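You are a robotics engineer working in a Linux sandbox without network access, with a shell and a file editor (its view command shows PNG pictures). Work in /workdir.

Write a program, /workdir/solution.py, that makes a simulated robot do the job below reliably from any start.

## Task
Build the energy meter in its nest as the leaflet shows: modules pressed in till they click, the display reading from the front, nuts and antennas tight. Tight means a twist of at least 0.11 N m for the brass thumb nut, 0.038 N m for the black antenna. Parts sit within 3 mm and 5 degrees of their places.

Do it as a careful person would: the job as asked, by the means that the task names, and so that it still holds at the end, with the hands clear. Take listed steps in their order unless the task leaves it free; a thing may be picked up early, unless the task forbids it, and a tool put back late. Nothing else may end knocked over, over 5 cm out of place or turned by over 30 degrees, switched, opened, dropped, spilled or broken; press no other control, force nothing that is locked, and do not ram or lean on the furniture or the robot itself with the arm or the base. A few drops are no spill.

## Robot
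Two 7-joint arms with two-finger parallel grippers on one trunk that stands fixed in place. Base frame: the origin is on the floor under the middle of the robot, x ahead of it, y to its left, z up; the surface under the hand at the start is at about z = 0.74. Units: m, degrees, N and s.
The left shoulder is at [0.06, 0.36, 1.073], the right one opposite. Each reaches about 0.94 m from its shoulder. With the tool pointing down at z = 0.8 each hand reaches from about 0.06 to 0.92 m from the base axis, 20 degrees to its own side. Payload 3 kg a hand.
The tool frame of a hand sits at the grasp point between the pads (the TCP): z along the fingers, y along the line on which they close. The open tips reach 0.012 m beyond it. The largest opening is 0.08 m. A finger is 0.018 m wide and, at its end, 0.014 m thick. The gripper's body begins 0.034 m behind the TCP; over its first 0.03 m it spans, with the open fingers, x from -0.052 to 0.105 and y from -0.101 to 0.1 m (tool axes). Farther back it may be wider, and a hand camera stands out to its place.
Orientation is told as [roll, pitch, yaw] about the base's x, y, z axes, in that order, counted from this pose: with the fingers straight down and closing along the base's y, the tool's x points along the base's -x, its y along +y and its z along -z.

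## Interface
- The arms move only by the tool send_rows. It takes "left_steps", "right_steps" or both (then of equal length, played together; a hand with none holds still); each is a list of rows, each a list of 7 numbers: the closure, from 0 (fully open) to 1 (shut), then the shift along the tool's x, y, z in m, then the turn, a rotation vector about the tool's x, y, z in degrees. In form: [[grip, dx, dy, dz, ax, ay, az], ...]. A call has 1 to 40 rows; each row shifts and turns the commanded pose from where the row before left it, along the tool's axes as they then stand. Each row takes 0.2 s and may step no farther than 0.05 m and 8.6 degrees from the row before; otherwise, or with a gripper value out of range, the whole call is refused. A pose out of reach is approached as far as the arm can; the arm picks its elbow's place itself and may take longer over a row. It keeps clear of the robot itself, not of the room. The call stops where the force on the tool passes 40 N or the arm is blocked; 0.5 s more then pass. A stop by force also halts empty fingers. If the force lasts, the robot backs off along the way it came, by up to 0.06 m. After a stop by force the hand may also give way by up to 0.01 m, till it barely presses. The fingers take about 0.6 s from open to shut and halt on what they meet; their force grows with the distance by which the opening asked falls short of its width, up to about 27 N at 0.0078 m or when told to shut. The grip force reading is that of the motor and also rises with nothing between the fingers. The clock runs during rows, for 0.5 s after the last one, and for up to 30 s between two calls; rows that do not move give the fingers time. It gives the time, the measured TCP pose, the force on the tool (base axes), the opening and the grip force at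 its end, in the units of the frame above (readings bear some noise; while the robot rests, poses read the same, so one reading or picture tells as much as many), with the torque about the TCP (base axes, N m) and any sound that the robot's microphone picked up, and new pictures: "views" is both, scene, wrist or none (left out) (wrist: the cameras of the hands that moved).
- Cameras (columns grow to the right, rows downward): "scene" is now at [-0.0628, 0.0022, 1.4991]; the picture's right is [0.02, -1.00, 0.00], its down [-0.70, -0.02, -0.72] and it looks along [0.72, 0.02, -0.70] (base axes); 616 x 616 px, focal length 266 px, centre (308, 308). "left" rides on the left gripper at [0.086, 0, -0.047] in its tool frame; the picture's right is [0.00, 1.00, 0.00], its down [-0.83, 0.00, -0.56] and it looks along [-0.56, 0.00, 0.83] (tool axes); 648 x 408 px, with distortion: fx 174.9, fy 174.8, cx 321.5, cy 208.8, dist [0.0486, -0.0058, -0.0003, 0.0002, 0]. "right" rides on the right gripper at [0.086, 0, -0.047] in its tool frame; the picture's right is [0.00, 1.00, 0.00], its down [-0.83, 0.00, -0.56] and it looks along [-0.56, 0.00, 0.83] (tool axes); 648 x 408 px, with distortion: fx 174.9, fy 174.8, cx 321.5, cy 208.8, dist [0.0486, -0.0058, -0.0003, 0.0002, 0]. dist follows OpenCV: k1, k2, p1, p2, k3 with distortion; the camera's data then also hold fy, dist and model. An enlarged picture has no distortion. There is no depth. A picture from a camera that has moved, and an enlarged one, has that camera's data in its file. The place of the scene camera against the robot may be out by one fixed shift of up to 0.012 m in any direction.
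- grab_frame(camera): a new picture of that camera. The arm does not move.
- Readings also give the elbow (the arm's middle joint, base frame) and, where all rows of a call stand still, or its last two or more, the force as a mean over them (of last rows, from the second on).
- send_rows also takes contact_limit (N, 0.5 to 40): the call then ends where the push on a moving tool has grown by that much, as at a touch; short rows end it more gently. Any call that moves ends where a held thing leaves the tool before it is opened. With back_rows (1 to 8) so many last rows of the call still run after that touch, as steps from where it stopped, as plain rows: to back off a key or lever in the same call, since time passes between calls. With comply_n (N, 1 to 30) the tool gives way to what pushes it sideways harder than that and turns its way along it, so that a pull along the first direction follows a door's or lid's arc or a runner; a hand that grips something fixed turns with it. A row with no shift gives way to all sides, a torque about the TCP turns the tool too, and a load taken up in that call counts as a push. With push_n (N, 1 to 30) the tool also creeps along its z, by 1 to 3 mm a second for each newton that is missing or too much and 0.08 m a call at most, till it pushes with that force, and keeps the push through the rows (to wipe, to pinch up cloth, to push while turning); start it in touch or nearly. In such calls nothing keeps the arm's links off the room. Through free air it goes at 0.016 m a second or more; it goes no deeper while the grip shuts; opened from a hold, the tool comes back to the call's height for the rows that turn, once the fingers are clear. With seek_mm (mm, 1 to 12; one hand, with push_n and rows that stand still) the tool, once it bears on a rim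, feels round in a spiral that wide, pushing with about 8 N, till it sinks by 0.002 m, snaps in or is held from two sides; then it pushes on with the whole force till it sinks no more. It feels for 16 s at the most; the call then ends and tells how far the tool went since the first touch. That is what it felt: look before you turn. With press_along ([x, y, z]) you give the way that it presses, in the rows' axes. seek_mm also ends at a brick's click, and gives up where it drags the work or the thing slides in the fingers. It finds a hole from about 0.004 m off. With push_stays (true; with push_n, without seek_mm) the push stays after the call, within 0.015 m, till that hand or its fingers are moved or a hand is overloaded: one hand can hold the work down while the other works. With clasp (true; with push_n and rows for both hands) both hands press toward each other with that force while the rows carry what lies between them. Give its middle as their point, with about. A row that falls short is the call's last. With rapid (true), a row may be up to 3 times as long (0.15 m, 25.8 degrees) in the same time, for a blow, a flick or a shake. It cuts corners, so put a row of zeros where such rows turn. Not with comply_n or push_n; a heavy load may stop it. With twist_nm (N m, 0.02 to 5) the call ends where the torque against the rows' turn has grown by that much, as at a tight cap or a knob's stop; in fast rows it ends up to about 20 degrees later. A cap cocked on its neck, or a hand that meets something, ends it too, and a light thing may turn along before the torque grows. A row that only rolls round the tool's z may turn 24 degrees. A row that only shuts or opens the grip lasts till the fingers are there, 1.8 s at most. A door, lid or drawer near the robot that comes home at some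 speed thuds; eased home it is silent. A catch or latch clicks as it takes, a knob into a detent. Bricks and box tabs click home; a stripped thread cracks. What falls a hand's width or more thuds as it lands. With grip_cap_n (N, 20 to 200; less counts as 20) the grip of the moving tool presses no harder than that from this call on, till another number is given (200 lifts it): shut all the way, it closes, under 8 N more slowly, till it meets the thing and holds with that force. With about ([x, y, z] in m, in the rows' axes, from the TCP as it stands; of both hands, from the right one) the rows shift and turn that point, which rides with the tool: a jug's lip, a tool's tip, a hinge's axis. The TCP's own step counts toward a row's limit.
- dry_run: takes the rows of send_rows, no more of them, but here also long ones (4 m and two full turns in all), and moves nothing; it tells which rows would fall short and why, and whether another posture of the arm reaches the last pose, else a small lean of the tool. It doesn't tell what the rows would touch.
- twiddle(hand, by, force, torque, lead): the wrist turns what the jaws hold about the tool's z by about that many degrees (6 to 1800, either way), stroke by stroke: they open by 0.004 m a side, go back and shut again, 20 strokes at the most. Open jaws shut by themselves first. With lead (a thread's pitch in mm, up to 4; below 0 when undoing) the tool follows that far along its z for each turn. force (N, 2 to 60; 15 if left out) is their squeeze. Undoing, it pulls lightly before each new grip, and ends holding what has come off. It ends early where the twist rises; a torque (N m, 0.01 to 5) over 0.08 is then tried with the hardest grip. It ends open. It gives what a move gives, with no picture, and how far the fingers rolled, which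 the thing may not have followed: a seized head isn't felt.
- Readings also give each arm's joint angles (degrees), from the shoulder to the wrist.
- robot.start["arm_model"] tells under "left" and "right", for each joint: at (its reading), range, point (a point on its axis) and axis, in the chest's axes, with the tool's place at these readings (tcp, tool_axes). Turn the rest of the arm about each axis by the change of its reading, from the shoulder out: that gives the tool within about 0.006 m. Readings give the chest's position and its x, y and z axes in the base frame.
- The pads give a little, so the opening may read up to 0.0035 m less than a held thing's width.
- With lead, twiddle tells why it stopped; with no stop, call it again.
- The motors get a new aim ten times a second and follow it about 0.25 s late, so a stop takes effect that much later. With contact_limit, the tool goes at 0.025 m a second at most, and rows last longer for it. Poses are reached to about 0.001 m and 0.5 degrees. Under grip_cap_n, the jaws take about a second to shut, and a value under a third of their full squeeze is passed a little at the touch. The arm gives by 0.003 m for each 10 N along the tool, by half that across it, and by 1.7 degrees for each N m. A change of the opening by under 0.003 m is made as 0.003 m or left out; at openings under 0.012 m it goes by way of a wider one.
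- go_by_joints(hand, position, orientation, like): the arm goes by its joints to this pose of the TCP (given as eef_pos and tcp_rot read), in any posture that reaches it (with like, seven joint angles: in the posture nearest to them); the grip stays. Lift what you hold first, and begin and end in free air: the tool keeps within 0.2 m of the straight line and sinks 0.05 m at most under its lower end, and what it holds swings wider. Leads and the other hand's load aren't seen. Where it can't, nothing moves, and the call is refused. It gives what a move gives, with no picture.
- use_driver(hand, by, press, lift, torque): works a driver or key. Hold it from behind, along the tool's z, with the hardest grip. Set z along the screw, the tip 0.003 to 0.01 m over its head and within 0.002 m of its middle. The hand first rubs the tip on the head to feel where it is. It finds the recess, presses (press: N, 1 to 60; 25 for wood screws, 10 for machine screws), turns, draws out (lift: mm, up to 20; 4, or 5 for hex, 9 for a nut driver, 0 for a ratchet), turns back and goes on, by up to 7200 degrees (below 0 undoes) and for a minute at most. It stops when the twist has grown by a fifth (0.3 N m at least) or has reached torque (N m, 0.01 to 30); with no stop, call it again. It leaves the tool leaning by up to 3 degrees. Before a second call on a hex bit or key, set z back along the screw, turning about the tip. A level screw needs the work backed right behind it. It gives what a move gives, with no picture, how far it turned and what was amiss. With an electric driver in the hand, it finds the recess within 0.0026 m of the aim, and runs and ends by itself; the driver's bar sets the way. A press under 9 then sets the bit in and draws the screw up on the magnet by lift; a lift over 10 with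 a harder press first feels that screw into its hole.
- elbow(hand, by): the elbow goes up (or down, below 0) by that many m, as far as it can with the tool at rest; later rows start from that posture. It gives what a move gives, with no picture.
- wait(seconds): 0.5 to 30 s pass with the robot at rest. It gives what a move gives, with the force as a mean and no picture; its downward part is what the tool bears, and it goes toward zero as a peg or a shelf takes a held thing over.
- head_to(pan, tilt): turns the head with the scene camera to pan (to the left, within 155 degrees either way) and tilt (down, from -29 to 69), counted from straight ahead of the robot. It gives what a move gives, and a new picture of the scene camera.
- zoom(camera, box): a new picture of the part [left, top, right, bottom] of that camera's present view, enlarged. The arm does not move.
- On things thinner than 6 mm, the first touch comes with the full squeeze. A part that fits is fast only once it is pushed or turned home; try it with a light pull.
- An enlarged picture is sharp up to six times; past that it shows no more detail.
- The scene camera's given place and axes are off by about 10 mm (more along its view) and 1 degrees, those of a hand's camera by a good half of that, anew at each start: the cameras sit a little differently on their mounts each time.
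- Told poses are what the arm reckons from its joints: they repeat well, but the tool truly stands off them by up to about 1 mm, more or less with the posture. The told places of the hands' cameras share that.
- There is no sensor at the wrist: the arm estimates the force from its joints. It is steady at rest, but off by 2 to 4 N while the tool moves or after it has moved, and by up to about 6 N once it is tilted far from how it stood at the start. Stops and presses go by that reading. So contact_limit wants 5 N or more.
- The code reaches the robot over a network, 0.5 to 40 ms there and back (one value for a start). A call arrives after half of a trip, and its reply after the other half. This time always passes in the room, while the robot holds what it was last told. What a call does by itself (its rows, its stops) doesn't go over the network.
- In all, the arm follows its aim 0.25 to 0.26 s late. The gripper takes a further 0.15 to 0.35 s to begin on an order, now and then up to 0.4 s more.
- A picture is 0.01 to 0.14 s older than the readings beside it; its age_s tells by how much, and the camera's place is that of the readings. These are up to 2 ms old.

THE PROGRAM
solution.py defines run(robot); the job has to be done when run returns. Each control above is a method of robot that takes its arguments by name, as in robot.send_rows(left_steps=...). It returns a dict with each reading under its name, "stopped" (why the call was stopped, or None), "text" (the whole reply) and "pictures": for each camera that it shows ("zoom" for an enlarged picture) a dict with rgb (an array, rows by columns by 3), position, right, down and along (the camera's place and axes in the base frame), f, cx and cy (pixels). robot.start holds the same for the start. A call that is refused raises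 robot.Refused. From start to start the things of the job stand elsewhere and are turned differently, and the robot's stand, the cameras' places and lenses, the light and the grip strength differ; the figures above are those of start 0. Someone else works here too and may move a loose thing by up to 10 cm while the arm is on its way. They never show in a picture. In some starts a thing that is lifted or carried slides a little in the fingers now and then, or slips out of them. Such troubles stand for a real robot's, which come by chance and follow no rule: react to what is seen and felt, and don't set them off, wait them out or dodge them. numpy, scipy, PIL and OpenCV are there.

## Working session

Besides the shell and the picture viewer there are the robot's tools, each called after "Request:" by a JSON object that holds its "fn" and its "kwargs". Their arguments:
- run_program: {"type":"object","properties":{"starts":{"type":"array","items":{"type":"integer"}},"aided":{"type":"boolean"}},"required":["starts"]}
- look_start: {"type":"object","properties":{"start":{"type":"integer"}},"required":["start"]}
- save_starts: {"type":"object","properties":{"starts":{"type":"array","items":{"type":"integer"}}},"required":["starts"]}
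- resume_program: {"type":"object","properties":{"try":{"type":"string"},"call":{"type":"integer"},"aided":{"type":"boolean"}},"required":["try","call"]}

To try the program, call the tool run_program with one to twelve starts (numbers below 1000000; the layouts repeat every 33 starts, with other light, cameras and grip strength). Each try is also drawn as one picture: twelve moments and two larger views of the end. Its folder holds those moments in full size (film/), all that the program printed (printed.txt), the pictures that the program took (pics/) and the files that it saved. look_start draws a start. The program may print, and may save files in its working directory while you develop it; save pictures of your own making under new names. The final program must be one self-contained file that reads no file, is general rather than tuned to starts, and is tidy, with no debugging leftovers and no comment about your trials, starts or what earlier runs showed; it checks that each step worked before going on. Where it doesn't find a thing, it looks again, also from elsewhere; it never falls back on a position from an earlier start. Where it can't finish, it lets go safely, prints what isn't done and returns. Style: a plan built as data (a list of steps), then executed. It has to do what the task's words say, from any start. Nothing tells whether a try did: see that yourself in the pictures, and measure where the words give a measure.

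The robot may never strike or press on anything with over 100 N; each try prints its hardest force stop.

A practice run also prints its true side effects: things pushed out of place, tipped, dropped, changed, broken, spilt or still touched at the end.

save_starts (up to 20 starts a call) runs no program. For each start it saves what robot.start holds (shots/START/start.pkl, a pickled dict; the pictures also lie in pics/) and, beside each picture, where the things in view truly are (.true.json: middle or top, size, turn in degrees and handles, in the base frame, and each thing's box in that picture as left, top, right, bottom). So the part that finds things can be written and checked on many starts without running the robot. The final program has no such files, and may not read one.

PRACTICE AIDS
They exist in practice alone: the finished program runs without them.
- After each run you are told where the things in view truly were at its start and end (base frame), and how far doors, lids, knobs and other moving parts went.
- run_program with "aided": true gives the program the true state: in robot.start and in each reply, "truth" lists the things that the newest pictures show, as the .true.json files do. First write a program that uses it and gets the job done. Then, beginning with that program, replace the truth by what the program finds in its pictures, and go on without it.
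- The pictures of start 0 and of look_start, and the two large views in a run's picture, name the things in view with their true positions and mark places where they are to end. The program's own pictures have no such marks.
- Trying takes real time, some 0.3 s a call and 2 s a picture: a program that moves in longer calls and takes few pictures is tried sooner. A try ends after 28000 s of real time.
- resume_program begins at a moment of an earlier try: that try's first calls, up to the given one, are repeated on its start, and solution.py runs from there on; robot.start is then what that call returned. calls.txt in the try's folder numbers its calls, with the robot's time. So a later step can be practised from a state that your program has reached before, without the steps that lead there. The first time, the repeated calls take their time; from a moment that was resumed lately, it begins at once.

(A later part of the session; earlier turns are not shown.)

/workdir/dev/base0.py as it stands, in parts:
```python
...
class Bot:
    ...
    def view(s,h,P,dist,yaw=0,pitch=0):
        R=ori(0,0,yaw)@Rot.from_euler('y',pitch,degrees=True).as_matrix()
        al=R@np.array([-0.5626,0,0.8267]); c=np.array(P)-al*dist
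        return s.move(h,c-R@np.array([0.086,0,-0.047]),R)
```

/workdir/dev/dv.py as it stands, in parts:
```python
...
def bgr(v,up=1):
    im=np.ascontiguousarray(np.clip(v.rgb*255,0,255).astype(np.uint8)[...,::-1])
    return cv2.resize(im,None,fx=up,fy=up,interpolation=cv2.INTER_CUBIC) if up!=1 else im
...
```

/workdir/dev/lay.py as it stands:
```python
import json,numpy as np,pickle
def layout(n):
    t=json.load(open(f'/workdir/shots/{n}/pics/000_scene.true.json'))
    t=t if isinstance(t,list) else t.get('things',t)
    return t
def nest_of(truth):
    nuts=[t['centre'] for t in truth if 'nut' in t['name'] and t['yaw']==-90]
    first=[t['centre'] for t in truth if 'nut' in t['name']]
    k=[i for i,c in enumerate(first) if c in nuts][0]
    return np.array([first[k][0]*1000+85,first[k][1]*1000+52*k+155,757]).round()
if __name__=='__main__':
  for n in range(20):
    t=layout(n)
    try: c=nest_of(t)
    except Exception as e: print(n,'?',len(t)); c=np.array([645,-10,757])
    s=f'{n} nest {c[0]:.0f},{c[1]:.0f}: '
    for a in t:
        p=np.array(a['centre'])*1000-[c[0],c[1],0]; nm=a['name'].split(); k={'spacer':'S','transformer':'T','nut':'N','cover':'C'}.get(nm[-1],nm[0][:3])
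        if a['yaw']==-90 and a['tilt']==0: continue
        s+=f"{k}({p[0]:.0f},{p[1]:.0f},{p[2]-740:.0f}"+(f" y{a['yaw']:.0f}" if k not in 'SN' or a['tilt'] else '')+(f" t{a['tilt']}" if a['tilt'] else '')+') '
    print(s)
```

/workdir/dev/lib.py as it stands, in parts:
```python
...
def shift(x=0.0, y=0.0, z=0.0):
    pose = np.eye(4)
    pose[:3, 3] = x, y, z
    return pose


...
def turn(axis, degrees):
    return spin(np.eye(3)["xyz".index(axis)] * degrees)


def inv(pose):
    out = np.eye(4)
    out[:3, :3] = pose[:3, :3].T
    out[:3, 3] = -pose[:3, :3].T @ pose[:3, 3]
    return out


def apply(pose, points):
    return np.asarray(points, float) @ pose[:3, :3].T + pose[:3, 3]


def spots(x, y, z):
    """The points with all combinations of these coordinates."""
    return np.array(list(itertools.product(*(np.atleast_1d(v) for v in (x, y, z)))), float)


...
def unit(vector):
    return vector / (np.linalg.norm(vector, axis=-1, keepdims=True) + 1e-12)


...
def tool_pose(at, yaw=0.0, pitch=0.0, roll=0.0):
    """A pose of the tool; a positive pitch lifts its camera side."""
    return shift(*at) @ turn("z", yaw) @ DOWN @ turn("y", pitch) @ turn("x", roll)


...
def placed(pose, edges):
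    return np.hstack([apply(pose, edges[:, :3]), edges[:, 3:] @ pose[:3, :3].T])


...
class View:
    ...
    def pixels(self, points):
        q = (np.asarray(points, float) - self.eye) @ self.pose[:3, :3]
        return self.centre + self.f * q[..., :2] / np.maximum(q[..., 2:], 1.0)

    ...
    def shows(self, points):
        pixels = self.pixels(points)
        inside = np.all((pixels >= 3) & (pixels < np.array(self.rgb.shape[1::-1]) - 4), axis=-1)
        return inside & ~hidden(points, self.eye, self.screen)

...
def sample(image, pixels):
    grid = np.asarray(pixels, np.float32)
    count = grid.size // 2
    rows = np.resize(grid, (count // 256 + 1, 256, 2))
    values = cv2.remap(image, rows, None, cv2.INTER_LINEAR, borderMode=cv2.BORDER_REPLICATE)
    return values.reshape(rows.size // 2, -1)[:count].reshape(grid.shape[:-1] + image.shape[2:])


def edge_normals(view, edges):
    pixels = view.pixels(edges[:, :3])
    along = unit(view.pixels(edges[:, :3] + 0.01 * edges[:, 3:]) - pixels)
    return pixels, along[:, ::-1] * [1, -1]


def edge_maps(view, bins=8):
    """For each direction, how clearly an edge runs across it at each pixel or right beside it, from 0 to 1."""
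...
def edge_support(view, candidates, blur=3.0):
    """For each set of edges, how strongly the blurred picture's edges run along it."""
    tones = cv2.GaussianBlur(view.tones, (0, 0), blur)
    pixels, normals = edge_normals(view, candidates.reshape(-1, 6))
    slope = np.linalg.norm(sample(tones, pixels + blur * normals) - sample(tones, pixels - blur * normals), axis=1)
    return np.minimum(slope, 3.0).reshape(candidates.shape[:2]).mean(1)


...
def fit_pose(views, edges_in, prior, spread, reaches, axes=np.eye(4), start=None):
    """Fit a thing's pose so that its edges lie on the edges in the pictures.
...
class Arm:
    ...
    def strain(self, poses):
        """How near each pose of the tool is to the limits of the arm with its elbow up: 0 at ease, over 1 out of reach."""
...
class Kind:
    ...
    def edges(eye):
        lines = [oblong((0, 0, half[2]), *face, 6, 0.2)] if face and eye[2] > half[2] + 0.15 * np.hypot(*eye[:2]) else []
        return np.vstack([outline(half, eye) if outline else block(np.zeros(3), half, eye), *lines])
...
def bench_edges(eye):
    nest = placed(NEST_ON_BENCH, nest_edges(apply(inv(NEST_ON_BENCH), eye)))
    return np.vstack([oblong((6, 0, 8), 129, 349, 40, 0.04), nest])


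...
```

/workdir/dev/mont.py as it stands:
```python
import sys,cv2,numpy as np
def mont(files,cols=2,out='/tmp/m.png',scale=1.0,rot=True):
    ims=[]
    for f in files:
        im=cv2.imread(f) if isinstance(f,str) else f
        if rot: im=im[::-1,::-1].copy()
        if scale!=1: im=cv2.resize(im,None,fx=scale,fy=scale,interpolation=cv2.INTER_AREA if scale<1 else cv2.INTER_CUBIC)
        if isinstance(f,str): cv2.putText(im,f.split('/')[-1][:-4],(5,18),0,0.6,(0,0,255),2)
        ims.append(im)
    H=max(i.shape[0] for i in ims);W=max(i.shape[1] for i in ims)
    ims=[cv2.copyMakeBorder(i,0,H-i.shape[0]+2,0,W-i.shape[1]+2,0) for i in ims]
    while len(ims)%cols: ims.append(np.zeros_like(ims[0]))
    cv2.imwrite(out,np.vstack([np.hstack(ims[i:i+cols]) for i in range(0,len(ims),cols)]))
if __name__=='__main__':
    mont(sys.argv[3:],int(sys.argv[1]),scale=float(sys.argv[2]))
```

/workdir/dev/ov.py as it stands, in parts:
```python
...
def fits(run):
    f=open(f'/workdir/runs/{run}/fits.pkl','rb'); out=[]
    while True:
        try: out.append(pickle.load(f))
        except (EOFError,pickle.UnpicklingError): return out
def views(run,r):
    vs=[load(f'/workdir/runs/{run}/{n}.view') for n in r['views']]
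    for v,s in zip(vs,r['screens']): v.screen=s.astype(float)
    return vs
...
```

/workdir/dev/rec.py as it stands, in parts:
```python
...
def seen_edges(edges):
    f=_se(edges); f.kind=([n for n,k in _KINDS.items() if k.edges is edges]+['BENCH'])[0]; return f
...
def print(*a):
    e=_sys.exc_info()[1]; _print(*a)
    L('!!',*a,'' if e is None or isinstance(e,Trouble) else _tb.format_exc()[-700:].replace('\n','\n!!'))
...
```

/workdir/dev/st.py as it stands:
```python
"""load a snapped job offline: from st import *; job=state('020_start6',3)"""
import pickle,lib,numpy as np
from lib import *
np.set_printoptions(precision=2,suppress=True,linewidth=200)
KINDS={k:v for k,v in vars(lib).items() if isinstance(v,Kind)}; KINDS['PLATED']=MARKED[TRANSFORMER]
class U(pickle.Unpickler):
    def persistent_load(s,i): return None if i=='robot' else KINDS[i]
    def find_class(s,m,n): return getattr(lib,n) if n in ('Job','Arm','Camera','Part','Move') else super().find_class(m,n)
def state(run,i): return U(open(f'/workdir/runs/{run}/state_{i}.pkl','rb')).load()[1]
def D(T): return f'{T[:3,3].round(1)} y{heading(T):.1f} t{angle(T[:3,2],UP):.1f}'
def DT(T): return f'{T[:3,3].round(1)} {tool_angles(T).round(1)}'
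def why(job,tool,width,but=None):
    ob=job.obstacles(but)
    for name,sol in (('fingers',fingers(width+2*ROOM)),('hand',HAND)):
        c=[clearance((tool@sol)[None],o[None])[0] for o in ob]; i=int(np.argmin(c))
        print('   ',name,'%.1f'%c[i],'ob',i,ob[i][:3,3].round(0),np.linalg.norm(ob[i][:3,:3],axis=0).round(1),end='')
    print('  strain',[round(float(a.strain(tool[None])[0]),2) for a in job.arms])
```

```bash
cd /workdir/dev; cat dv.py | head -40; cat > /tmp/t.py <<'E'
from ov import *
ims=[]
for run in ('020_start2','020_start4'):
    r=[r for r in fits(run) if r['kind']=='BENCH'][0]; v=views(run,r)[0]
    im=bgr(v).copy()
    for pose,c in ((r['prior'],(0,0,255)),(r['pose'],(0,255,255))):
        for p in v.pixels(apply(pose,bench_edges(apply(inv(pose),v.eye))[:,:3])): cv2.circle(im,tuple(np.rint(p).astype(int).tolist()),1,c,-1)
    ims.append(im)
mont(ims,2,rot=False)
E
./p /tmp/t.py; cp /tmp/m.png /tmp/m1.png; ./p ov.py 020_start3 2 648 69-94 POWER wide
```

```text
import pickle,sys,cv2,numpy as np,glob,os
sys.path.insert(0,'/workdir/dev')
from mont import mont
import lib
from lib import *
lib.PLATED=MARKED[TRANSFORMER]
np.set_printoptions(precision=2,suppress=True,linewidth=160)
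def load(f):
    d=pickle.load(open(f,'rb')); rgb=cv2.imdecode(d.pop('rgb'),1).astype(np.float32)/d.pop('white',255)
    v=View(rgb,d.pop('pose'),d.pop('f'),d.pop('centre'),d.pop('screen',np.empty((0,4,4))),d.pop('tool')); v.more=d; v.name=os.path.basename(f)[:-5]; return v
def bgr(v,up=1):
    im=np.ascontiguousarray(np.clip(v.rgb*255,0,255).astype(np.uint8)[...,::-1])
    return cv2.resize(im,None,fx=up,fy=up,interpolation=cv2.INTER_CUBIC) if up!=1 else im
def upright(v,im,label=None):
    if v.tool is not None: im=im[::-1,::-1].copy()
    cv2.putText(im,label or getattr(v,'name',''),(5,18),0,0.6,(0,0,255),2); return im
def dots(v,im,pts,col=(0,255,255),up=1,r=1):
    for p in v.pixels(np.asarray(pts)[:,:3]): cv2.circle(im,tuple(int(round(c*16)) for c in (p+.5)*up-.5),int(r*16),col,-1,cv2.LINE_AA,4)
    return im
def show(vs,cols=2,scale=1.0,out='/tmp/m.png'):
    mont([upright(v,bgr(v)) for v in vs],cols,out,scale,False)
def drawn(v,kind,pose,im=None,col=(0,255,255),up=1):
    if im is None: im=bgr(v,up)
    e=placed(pose,(kind.edges if hasattr(kind,'edges') else kind)(apply(inv(pose),v.eye))); return dots(v,im,e[v.shows(e[:,:3])],col,up)
def desc(T):
    return f'{T[:3,3].round(1)} yaw {heading(T):.1f} tilt {angle(T[:3,2],UP):.1f}'
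if __name__=='__main__':
    show([load(f) for f in sys.argv[3:]],int(sys.argv[1]),float(sys.argv[2]))
5
```

View /tmp/m1.png

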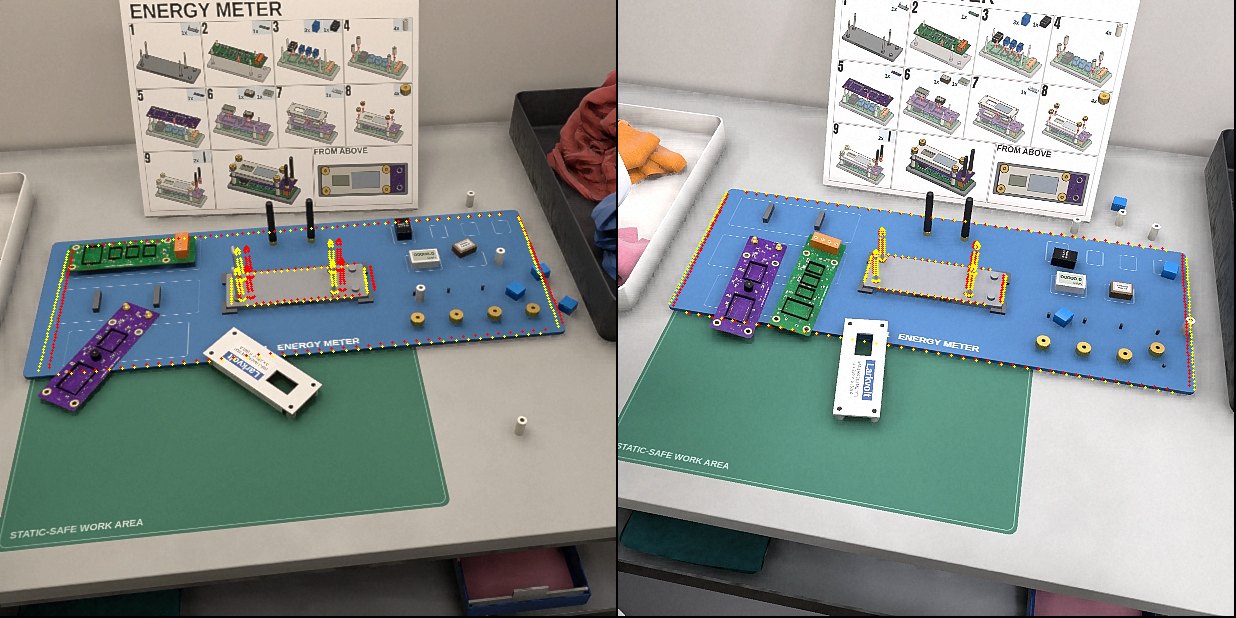

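View /tmp/m.png

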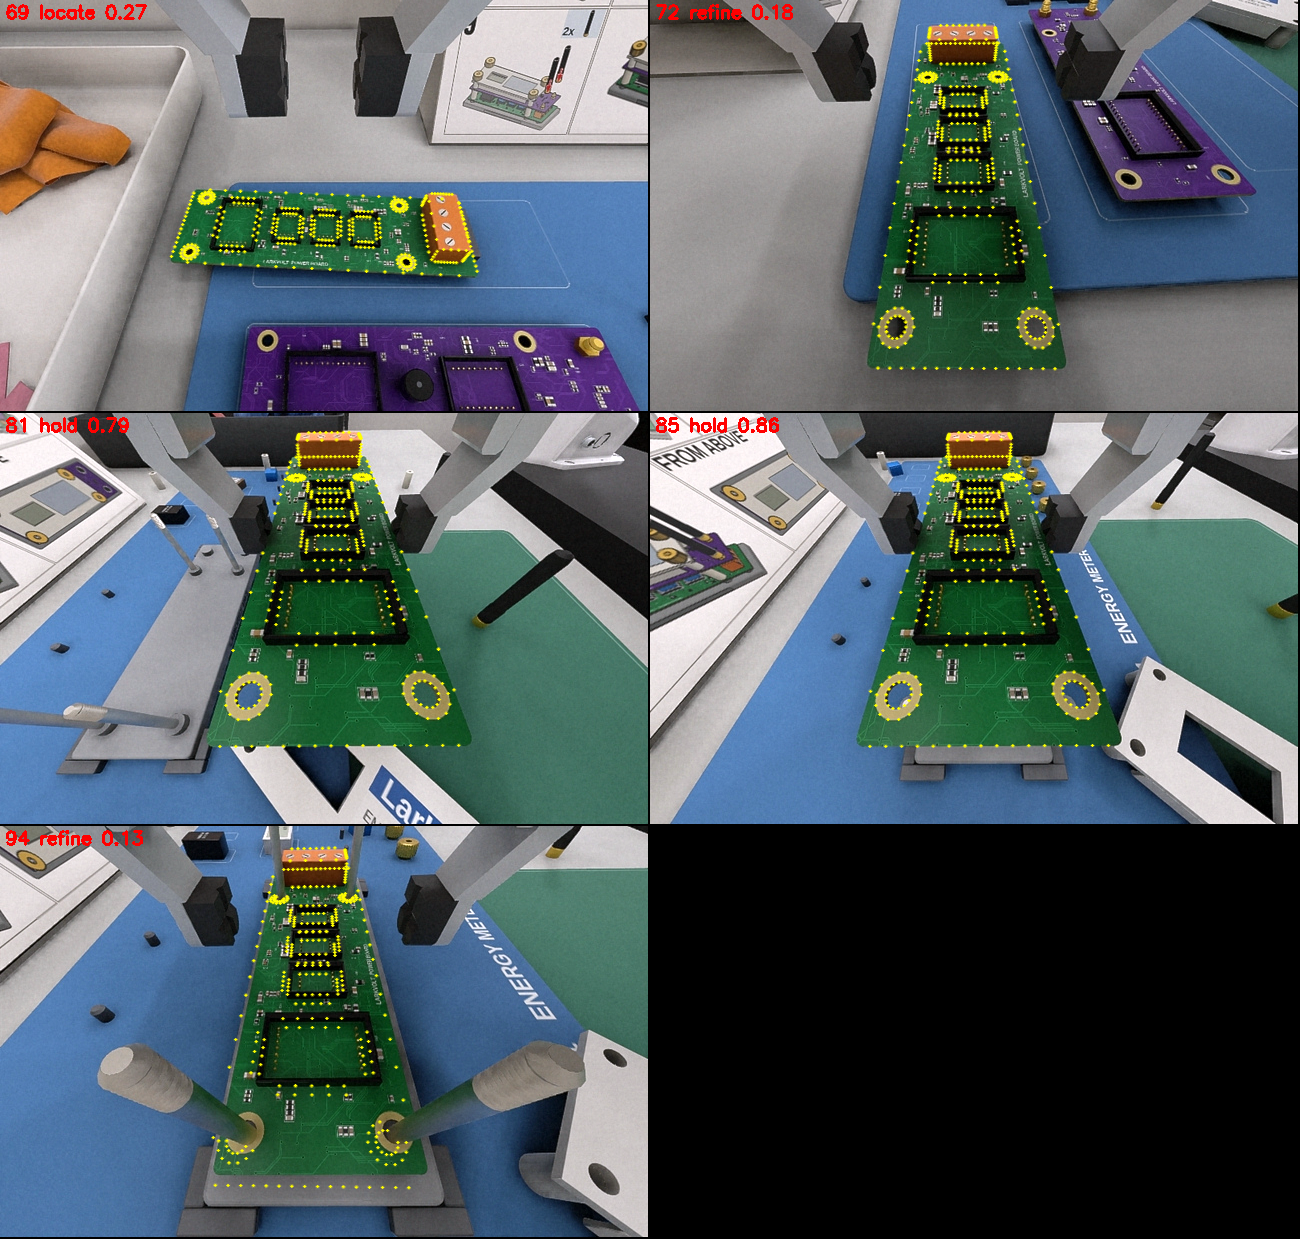

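```bash
cd /workdir/dev; cat > /tmp/t.py <<'E'
from st import *
job=state('020_start3',5)
ys=np.arange(-480,601,60)
print('     ',ys)
for x in range(280,560,40):
    print(x,np.array([[a.strain(tool_pose((x,y,810))[None])[0] for y in ys] for a in job.arms]).min(0).round(1))
E
./p /tmp/t.py; ./p lay.py 2>/dev/null | head -24 | cut -c1-220
cat > /tmp/t2.py <<'E'
from ov import *
def tint(kind,view,pose):
    pts=apply(pose,kind.colours[0][1]); pts=pts[view.shows(pts)]
    return kind.colours[0][0](cv2.cvtColor(sample(view.rgb,view.pixels(pts))[None],cv2.COLOR_RGB2HSV)).mean() if len(pts) else 0
rng=np.random.default_rng(0)
for run in ('018_start0','020_start3','020_start6'):
  n=0
  for r in fits(run):
    if r['kind'] in ('POWER','LOGIC','COVER') and r['tag'] in('refine','locate') and n<6:
        n+=1;k=getattr(lib,r['kind']); v=views(run,r)[0]; P=r.get('prior',r['pose'])
        def f(P):
            a=fit_pose([v],seen_edges(k.edges),P,[2,2,1,1,1,3],[3,1.5,1,.7,.5]); return '%.2f/%.2f'%(a.share,tint(k,v,a.pose))
        print(run,r['n'],r['tag'],r['kind'],'%.2f'%r['share'],f(P),'| off:',*[f(shift(*d*unit(np.r_[rng.normal(size=2),0]))@P) for d in (3,3,5,5,8,8,15,30,60,90)])
E
./p /tmp/t2.py
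```

```text
      [-480 -420 -360 -300 -240 -180 -120  -60    0   60  120  180  240  300  360  420  480  540  600]
280 [1.8 1.8 1.6 1.4 1.  0.7 0.3 0.6 0.8 0.6 0.3 0.7 1.  1.4 1.6 1.8 1.8 1.7 1.3]
320 [1.7 1.9 1.8 1.5 1.1 0.8 0.4 0.5 0.7 0.5 0.4 0.8 1.1 1.5 1.8 1.9 1.7 1.4 1.1]
360 [1.3 1.5 1.6 1.5 1.2 0.8 0.4 0.4 0.6 0.4 0.4 0.8 1.2 1.5 1.6 1.5 1.3 1.1 1. ]
400 [1.  1.1 1.1 1.1 1.  0.8 0.4 0.3 0.5 0.3 0.4 0.8 1.  1.1 1.1 1.1 1.  0.9 0.8]
440 [0.9 0.9 1.  0.9 0.9 0.8 0.4 0.2 0.4 0.2 0.4 0.8 0.9 0.9 1.  0.9 0.9 0.8 0.7]
480 [0.7 0.8 0.8 0.8 0.7 0.7 0.4 0.  0.2 0.  0.4 0.7 0.7 0.8 0.8 0.8 0.7 0.7 0.5]
520 [0.6 0.6 0.6 0.6 0.6 0.5 0.3 0.  0.1 0.  0.3 0.5 0.6 0.6 0.6 0.6 0.6 0.5 0.4]
0 nest 645,-10: pur(-46,222,20 y33 t4) C(-140,10,13 y59 t3) S(-172,-201,12) S(190,-275,12) S(29,-342,20) S(69,-321,20) T(136,44,15 y16 t90) T(-100,-365,9 y-119 t180) T(-10,-276,15 y115 t90) dis(29,-166,14 y-54) 
1 nest 645,140: gre(-146,35,14 y-142 t4) pur(-76,252,19 y-27 t5) C(-199,-139,9 y99) S(155,-36,12) S(29,-310,20) S(-197,-250,12) S(-8,-197,20) T(126,-73,15 y-98 t90) T(109,-306,15 y-105 t90) T(210,-288,7 y61 t90) dis(33,-
2 nest 695,-10: pur(-91,255,14 y-32) C(-151,52,13 y46 t3) S(-266,-248,12) S(21,-291,20) S(-41,-166,20) S(167,-281,12) T(-45,-298,15 y-56 t90) T(-73,-365,7 y-49 t90) T(-11,-343,15 y-96 t90) bro(52,-247,14 y115) 
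3 nest 645,90: gre(91,281,25 y-93) C(-130,117,13 y139 t4) S(190,-291,12) S(-249,-285,12) S(172,-334,12) S(5,-348,20) T(-51,-223,15 y104 t90) T(-11,-304,15 y-177 t90) T(137,-286,15 y10 t90) bro(46,-269,14 y162) 
4 nest 645,90: gre(-41,169,22 y-2 t11) pur(-62,248,20 y1 t11) C(-175,66,13 y-172 t4) S(-19,-340,20) S(161,-188,12) S(193,-254,12) S(171,-303,12) bla(81,-174,16 y176) T(89,-323,15 y-107 t90) T(-33,-179,15 y61 t90) T(232,-
5 nest 645,40: C(-176,199,13 y38 t3) S(115,-84,20) S(92,-254,20) S(96,-211,20) S(5,-278,20) bla(103,-146,16 y9) T(152,-83,11 y0 t104) T(227,-269,7 y85 t90) T(155,-167,7 y172 t90) 
6 nest 695,40: gre(-122,266,16 y47) pur(90,241,23 y-115) C(-132,-17,13 y113 t3) S(-190,-163,12) S(-257,-312,12) S(151,-7,12) S(172,-303,12) T(102,-130,15 y166 t90) T(6,-231,15 y1 t90) T(132,-85,15 y17 t90) bro(48,-243,14
7 nest 645,140: gre(45,251,25 y94 t7) pur(-113,285,14 y-54) C(-198,10,9 y107) S(168,-361,12) S(-228,-245,12) S(-229,-163,12) S(136,-344,20) T(-109,-357,13 y-90 t110) T(113,-126,15 y-105 t90) T(205,-254,7 y60 t90) N(-71,-
8 nest 645,40: pur(-3,290,21 y93 t7) S(47,-317,20) S(-14,-368,12) S(134,-311,20) S(124,-362,6 y179 t90) T(-48,-288,15 y126 t90) T(-195,-317,7 y75 t90) T(161,-127,9 y-31 t180) N(-77,-137,14) 
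9 nest 645,40: gre(69,246,25 y54) pur(-107,260,14 y-84) C(-140,24,13 y83 t4) S(258,-230,12) S(118,-362,6 y-1 t90) S(222,-326,12) S(119,-274,20) T(216,-209,7 y-154 t90) T(-150,-284,7 y-32 t90) T(33,-294,15 y114 t90) N(-10
10 nest 645,40: C(-155,25,13 y-57 t3) S(21,-338,20) S(-110,-342,20) S(-42,-330,20) S(-66,-360,12) T(259,-300,7 y45 t90) T(155,5,10 y35 t90) T(160,-47,9 y-4) dis(21,-190,14 y35) 
11 nest 645,-10: gre(85,203,25 y82) pur(-168,32,6 y-87) C(-135,222,13 y-171 t4) S(132,-115,20) S(154,97,12) S(209,-253,12) S(116,-330,20) bla(107,-176,16 y104) T(-130,-162,11 y167 t95) T(113,-67,15 y-56 t90) T(38,-360,12
12 nest 695,-10: pur(-154,270,11 y-111 t5) C(-133,116,13 y3 t4) S(-183,-323,12) S(98,-81,20) S(160,-137,12) S(87,-296,20) T(-7,-246,15 y-136 t90) T(243,-306,7 y-21 t90) T(135,-314,15 y7 t90) bro(47,-244,14 y16) 
13 nest 695,-60: gre(44,250,25 y-154) pur(-135,238,12 y94 t10) C(-158,15,13 y152 t4) S(20,-333,20) S(-263,-251,12) S(110,-362,6 y0 t90) S(126,-311,20) T(105,-83,15 y-77 t90) T(243,-217,7 y43 t90) T(153,-254,10 y-14 t62) 
14 nest 695,90: gre(41,281,23 y-128 t6) pur(-128,-16,13 y95 t11) C(-260,99,9 y147) S(-163,-208,12) S(16,-310,20) S(-54,-368,12) S(88,-234,20) T(157,-56,7 y-59 t90) T(118,-201,15 y153 t90) T(104,-122,15 y93 t90) dis(17,-1
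15 nest 695,-10: pur(-47,259,21 y19 t5) C(-197,60,9 y97) S(118,-334,20) S(125,-61,20) S(-205,-318,12) S(49,-362,12) T(38,-312,15 y28 t90) T(-201,-203,7 y150 t90) T(176,-269,7 y-28 t90) dis(18,-166,14 y75) 
16 nest 645,40: pur(-151,51,12 y0 t4) C(-218,218,9 y65) S(180,-272,12) S(72,-252,20) S(153,-112,6 y88 t90) S(129,-340,20) T(-7,-365,7 y-171 t90) T(-202,-169,7 y173 t90) T(53,-327,15 y-169 t90) dis(18,-173,14 y112) N(-103
17 nest 645,40: C(-152,273,13 y1 t4) S(20,-322,20) S(154,-110,6 y-97 t90) S(-275,-243,12) S(-247,-184,12) T(247,-242,7 y-142 t90) T(-11,-171,15 y136 t90) T(129,-268,15 y175 t90) N(-73,-270,14) 
18 nest 695,90: gre(93,246,25 y-92) C(-137,193,13 y179 t4) S(110,70,20) S(200,-308,12) S(-5,-230,20) S(210,-245,12) T(156,-227,9 y-1) T(-28,-337,15 y-171 t90) T(-156,-182,7 y39 t90) N(-69,-271,14) 
19 nest 645,-10: C(-103,255,17 y-104) S(115,-130,20) S(94,-240,20) S(219,-223,12) S(128,-213,20) T(-150,-180,7 y-148 t90) T(146,-296,13 y0 t78) T(-24,-369,7 y-168 t90) N(-71,-142,14) 
018_start0 469 locate LOGIC 0.38 0.93/0.90 | off: 0.57/0.90 0.59/0.80 0.61/1.00 0.54/0.90 0.49/0.80 0.53/0.50 0.47/0.30 0.45/0.60 0.48/0.67 0.17/0.00
018_start0 473 refine LOGIC 0.46 0.93/0.90 | off: 0.46/1.00 0.56/1.00 0.44/0.90 0.42/0.70 0.43/0.50 0.49/0.80 0.41/0.30 0.37/0.30 0.38/0.25 0.26/0.25
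018_start0 547 locate COVER 0.64 0.91/1.00 | off: 0.90/1.00 0.94/1.00 0.47/0.88 0.55/0.75 0.57/0.75 0.20/0.88 0.23/0.88 0.15/0.25 0.21/0.50 0.04/0.40
018_start0 552 refine COVER 0.64 0.95/1.00 | off: 0.70/1.00 0.95/1.00 0.47/1.00 0.54/0.75 0.29/1.00 0.17/0.88 0.35/0.50 0.22/0.57 0.22/0.00 0.15/0.33
020_start3 69 locate POWER 0.27 0.90/0.90 | off: 0.55/0.70 0.57/0.70 0.66/0.50 0.53/0.40 0.53/0.60 0.53/0.30 0.49/0.30 0.49/0.40 0.37/0.20 0.36/0.00
020_start3 72 refine POWER 0.18 0.64/0.70 | off: 0.85/0.80 0.61/0.70 0.53/0.80 0.52/0.50 0.50/0.20 0.50/0.20 0.41/0.20 0.37/0.20 0.26/0.44 0.26/0.33
020_start3 94 refine POWER 0.13 0.83/0.75 | off: 0.58/0.89 0.67/0.88 0.59/0.62 0.64/0.44 0.50/0.75 0.57/0.56 0.53/0.50 0.55/0.50 0.28/0.29 0.25/0.00
020_start6 73 locate POWER 0.24 0.78/0.80 | off: 0.55/0.70 0.54/0.70 0.45/0.50 0.43/0.50 0.52/0.40 0.44/0.30 0.44/0.40 0.31/0.10 0.17/0.00 0.20/0.20
020_start6 78 locate POWER 0.30 0.77/0.80 | off: 0.57/0.70 0.61/0.70 0.39/0.70 0.34/0.50 0.48/0.30 0.41/0.10 0.43/0.20 0.31/0.30 0.10/0.00 0.15/0.00
020_start6 81 refine POWER 0.36 0.79/0.80 | off: 0.49/0.80 0.55/0.50 0.51/0.60 0.43/0.70 0.37/0.20 0.39/0.60 0.35/0.30 0.27/0.30 0.33/0.33 0.09/0.00
020_start6 93 locate POWER 0.21 0.81/0.80 | off: 0.63/0.80 0.59/0.50 0.48/0.50 0.40/0.50 0.40/0.20 0.37/0.60 0.44/0.20 0.30/0.40 0.21/0.20 0.09/0.00
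020_start6 96 locate POWER 0.30 0.77/0.80 | off: 0.47/0.60 0.58/0.60 0.43/0.70 0.39/0.70 0.46/0.60 0.46/0.60 0.39/0.70 0.35/0.80 0.36/0.33 0.15/0.22
020_start6 99 refine POWER 0.33 0.78/0.90 | off: 0.54/0.50 0.54/0.80 0.41/0.70 0.38/0.80 0.39/0.40 0.36/0.20 0.38/0.30 0.40/0.70 0.19/0.29 0.07/0.00
```

```bash
cd /workdir/dev; cat > /tmp/t2.py <<'E'
from ov import *
import time
def tint(kind,view,pose):
    pts=apply(pose,kind.colours[0][1]); pts=pts[view.shows(pts)]
    return kind.colours[0][0](cv2.cvtColor(sample(view.rgb,view.pixels(pts))[None],cv2.COLOR_RGB2HSV)).mean() if len(pts) else 0
def sc(maps,view,cands):
    pix,nor=edge_normals(view,cands.reshape(-1,6))
    b=np.rint(np.arctan2(nor[:,1],nor[:,0])*8/np.pi).astype(int)%8
    c,r=np.clip(np.rint(pix).astype(int),0,np.array(maps.shape[:0:-1])-1).T
    return maps[b,r,c].reshape(cands.shape[:2]).mean(1)
rng=np.random.default_rng(0)
for run in ('018_start0','020_start3','020_start6'):
  n=0
  for r in fits(run):
    if r['kind'] in ('POWER','LOGIC','COVER') and r['tag'] in('refine','locate') and n<5:
        n+=1;k=getattr(lib,r['kind']); v=views(run,r)[0]; P=r.get('prior',r['pose']); maps=edge_maps(v)
        def f(P):
            e=k.edges(apply(inv(P),v.eye)); e=e[v.shows(apply(P,e[:,:3]))]
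            if len(e)<20: return 'x'
            poses=[P@shift(x,y,0)@turn('z',a) for x,y,a in spots(np.arange(-6,6.1,1.2),np.arange(-6,6.1,1.2),np.arange(-2,2.1,1))]
            s=edge_support(v,np.array([placed(q,e) for q in poses]),2)
            out=[]
            for q in [P]+[poses[i] for i in np.argsort(-s)[:4]]:
                a=fit_pose([v],seen_edges(k.edges),P,[3,3,2,1,1,3],[2,1.5,1,.7,.5],start=q)
                out.append((sc(maps,v,placed(a.pose,e)[None])[0],a.share,tint(k,v,a.pose)))
            return '%.2f/%.2f/%.1f'%max(out)
        t=time.time()
        print(run[-6:],r['n'],r['tag'][:3],r['kind'][:3],f(P),'| off:',*[f(shift(*d*unit(np.r_[rng.normal(size=2),0]))@P) for d in (3,6,9,12,15,25,60)],'%.1f'%(time.time()-t))
E
./p /tmp/t2.py
```

```text
start0 469 loc LOG 0.82/0.94/0.9 | off: 0.82/0.94/0.9 0.83/0.94/0.9 0.57/0.57/0.9 0.33/0.60/0.8 0.25/0.48/0.7 0.22/0.46/0.4 0.19/0.42/0.5 0.8
start0 473 ref LOG 0.83/0.93/0.9 | off: 0.83/0.93/0.9 0.83/0.93/0.9 0.83/0.93/0.9 0.36/0.50/0.7 0.24/0.46/0.5 0.20/0.46/0.4 0.21/0.38/0.4 0.8
start0 547 loc COV 0.93/0.91/1.0 | off: 0.93/0.89/1.0 0.93/0.89/1.0 0.93/0.91/1.0 0.43/0.57/0.8 0.17/0.19/0.5 0.34/0.43/0.8 0.13/0.16/0.0 0.5
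start0 552 ref COV 0.95/0.95/1.0 | off: 0.95/0.95/1.0 0.95/0.95/1.0 0.45/0.55/0.8 0.45/0.56/0.8 0.30/0.28/0.9 0.18/0.29/0.4 0.14/0.23/0.0 0.6
start3 69 loc POW 0.84/0.91/0.9 | off: 0.84/0.91/0.9 0.84/0.91/0.9 0.51/0.58/0.6 0.43/0.51/0.6 0.26/0.45/0.4 0.23/0.44/0.4 0.21/0.34/0.1 1.0
start3 72 ref POW 0.78/0.84/0.8 | off: 0.78/0.85/0.8 0.78/0.85/0.7 0.78/0.86/0.7 0.50/0.53/0.6 0.37/0.55/0.3 0.37/0.54/0.9 0.20/0.46/0.0 1.0
start3 94 ref POW 0.76/0.83/0.8 | off: 0.73/0.83/0.8 0.70/0.83/0.8 0.55/0.64/1.0 0.37/0.59/0.4 0.33/0.59/0.5 0.43/0.58/0.8 0.23/0.42/0.2 0.9
start6 73 loc POW 0.79/0.79/0.8 | off: 0.79/0.78/0.8 0.79/0.77/0.7 0.80/0.77/0.8 0.38/0.47/0.5 0.35/0.49/0.4 0.19/0.33/0.3 0.15/0.18/0.2 1.0
start6 78 loc POW 0.79/0.77/0.8 | off: 0.79/0.76/0.8 0.79/0.77/0.8 0.62/0.53/0.6 0.33/0.46/0.5 0.31/0.45/0.5 0.18/0.43/0.3 0.11/0.20/0.2 1.0
start6 81 ref POW 0.79/0.79/0.9 | off: 0.79/0.79/0.9 0.79/0.78/0.9 0.66/0.56/0.8 0.38/0.38/0.8 0.27/0.37/0.6 0.34/0.40/0.8 0.13/0.20/0.3 1.0
start6 93 loc POW 0.80/0.81/0.8 | off: 0.80/0.80/0.8 0.80/0.81/0.8 0.58/0.58/0.6 0.51/0.48/0.8 0.35/0.49/0.4 0.20/0.32/0.3 0.26/0.33/0.3 1.0
start6 96 loc POW 0.79/0.77/0.8 | off: 0.79/0.78/0.8 0.79/0.77/0.8 0.47/0.61/0.5 0.41/0.50/0.5 0.35/0.50/0.2 0.21/0.44/0.3 0.14/0.25/0.3 1.0
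```

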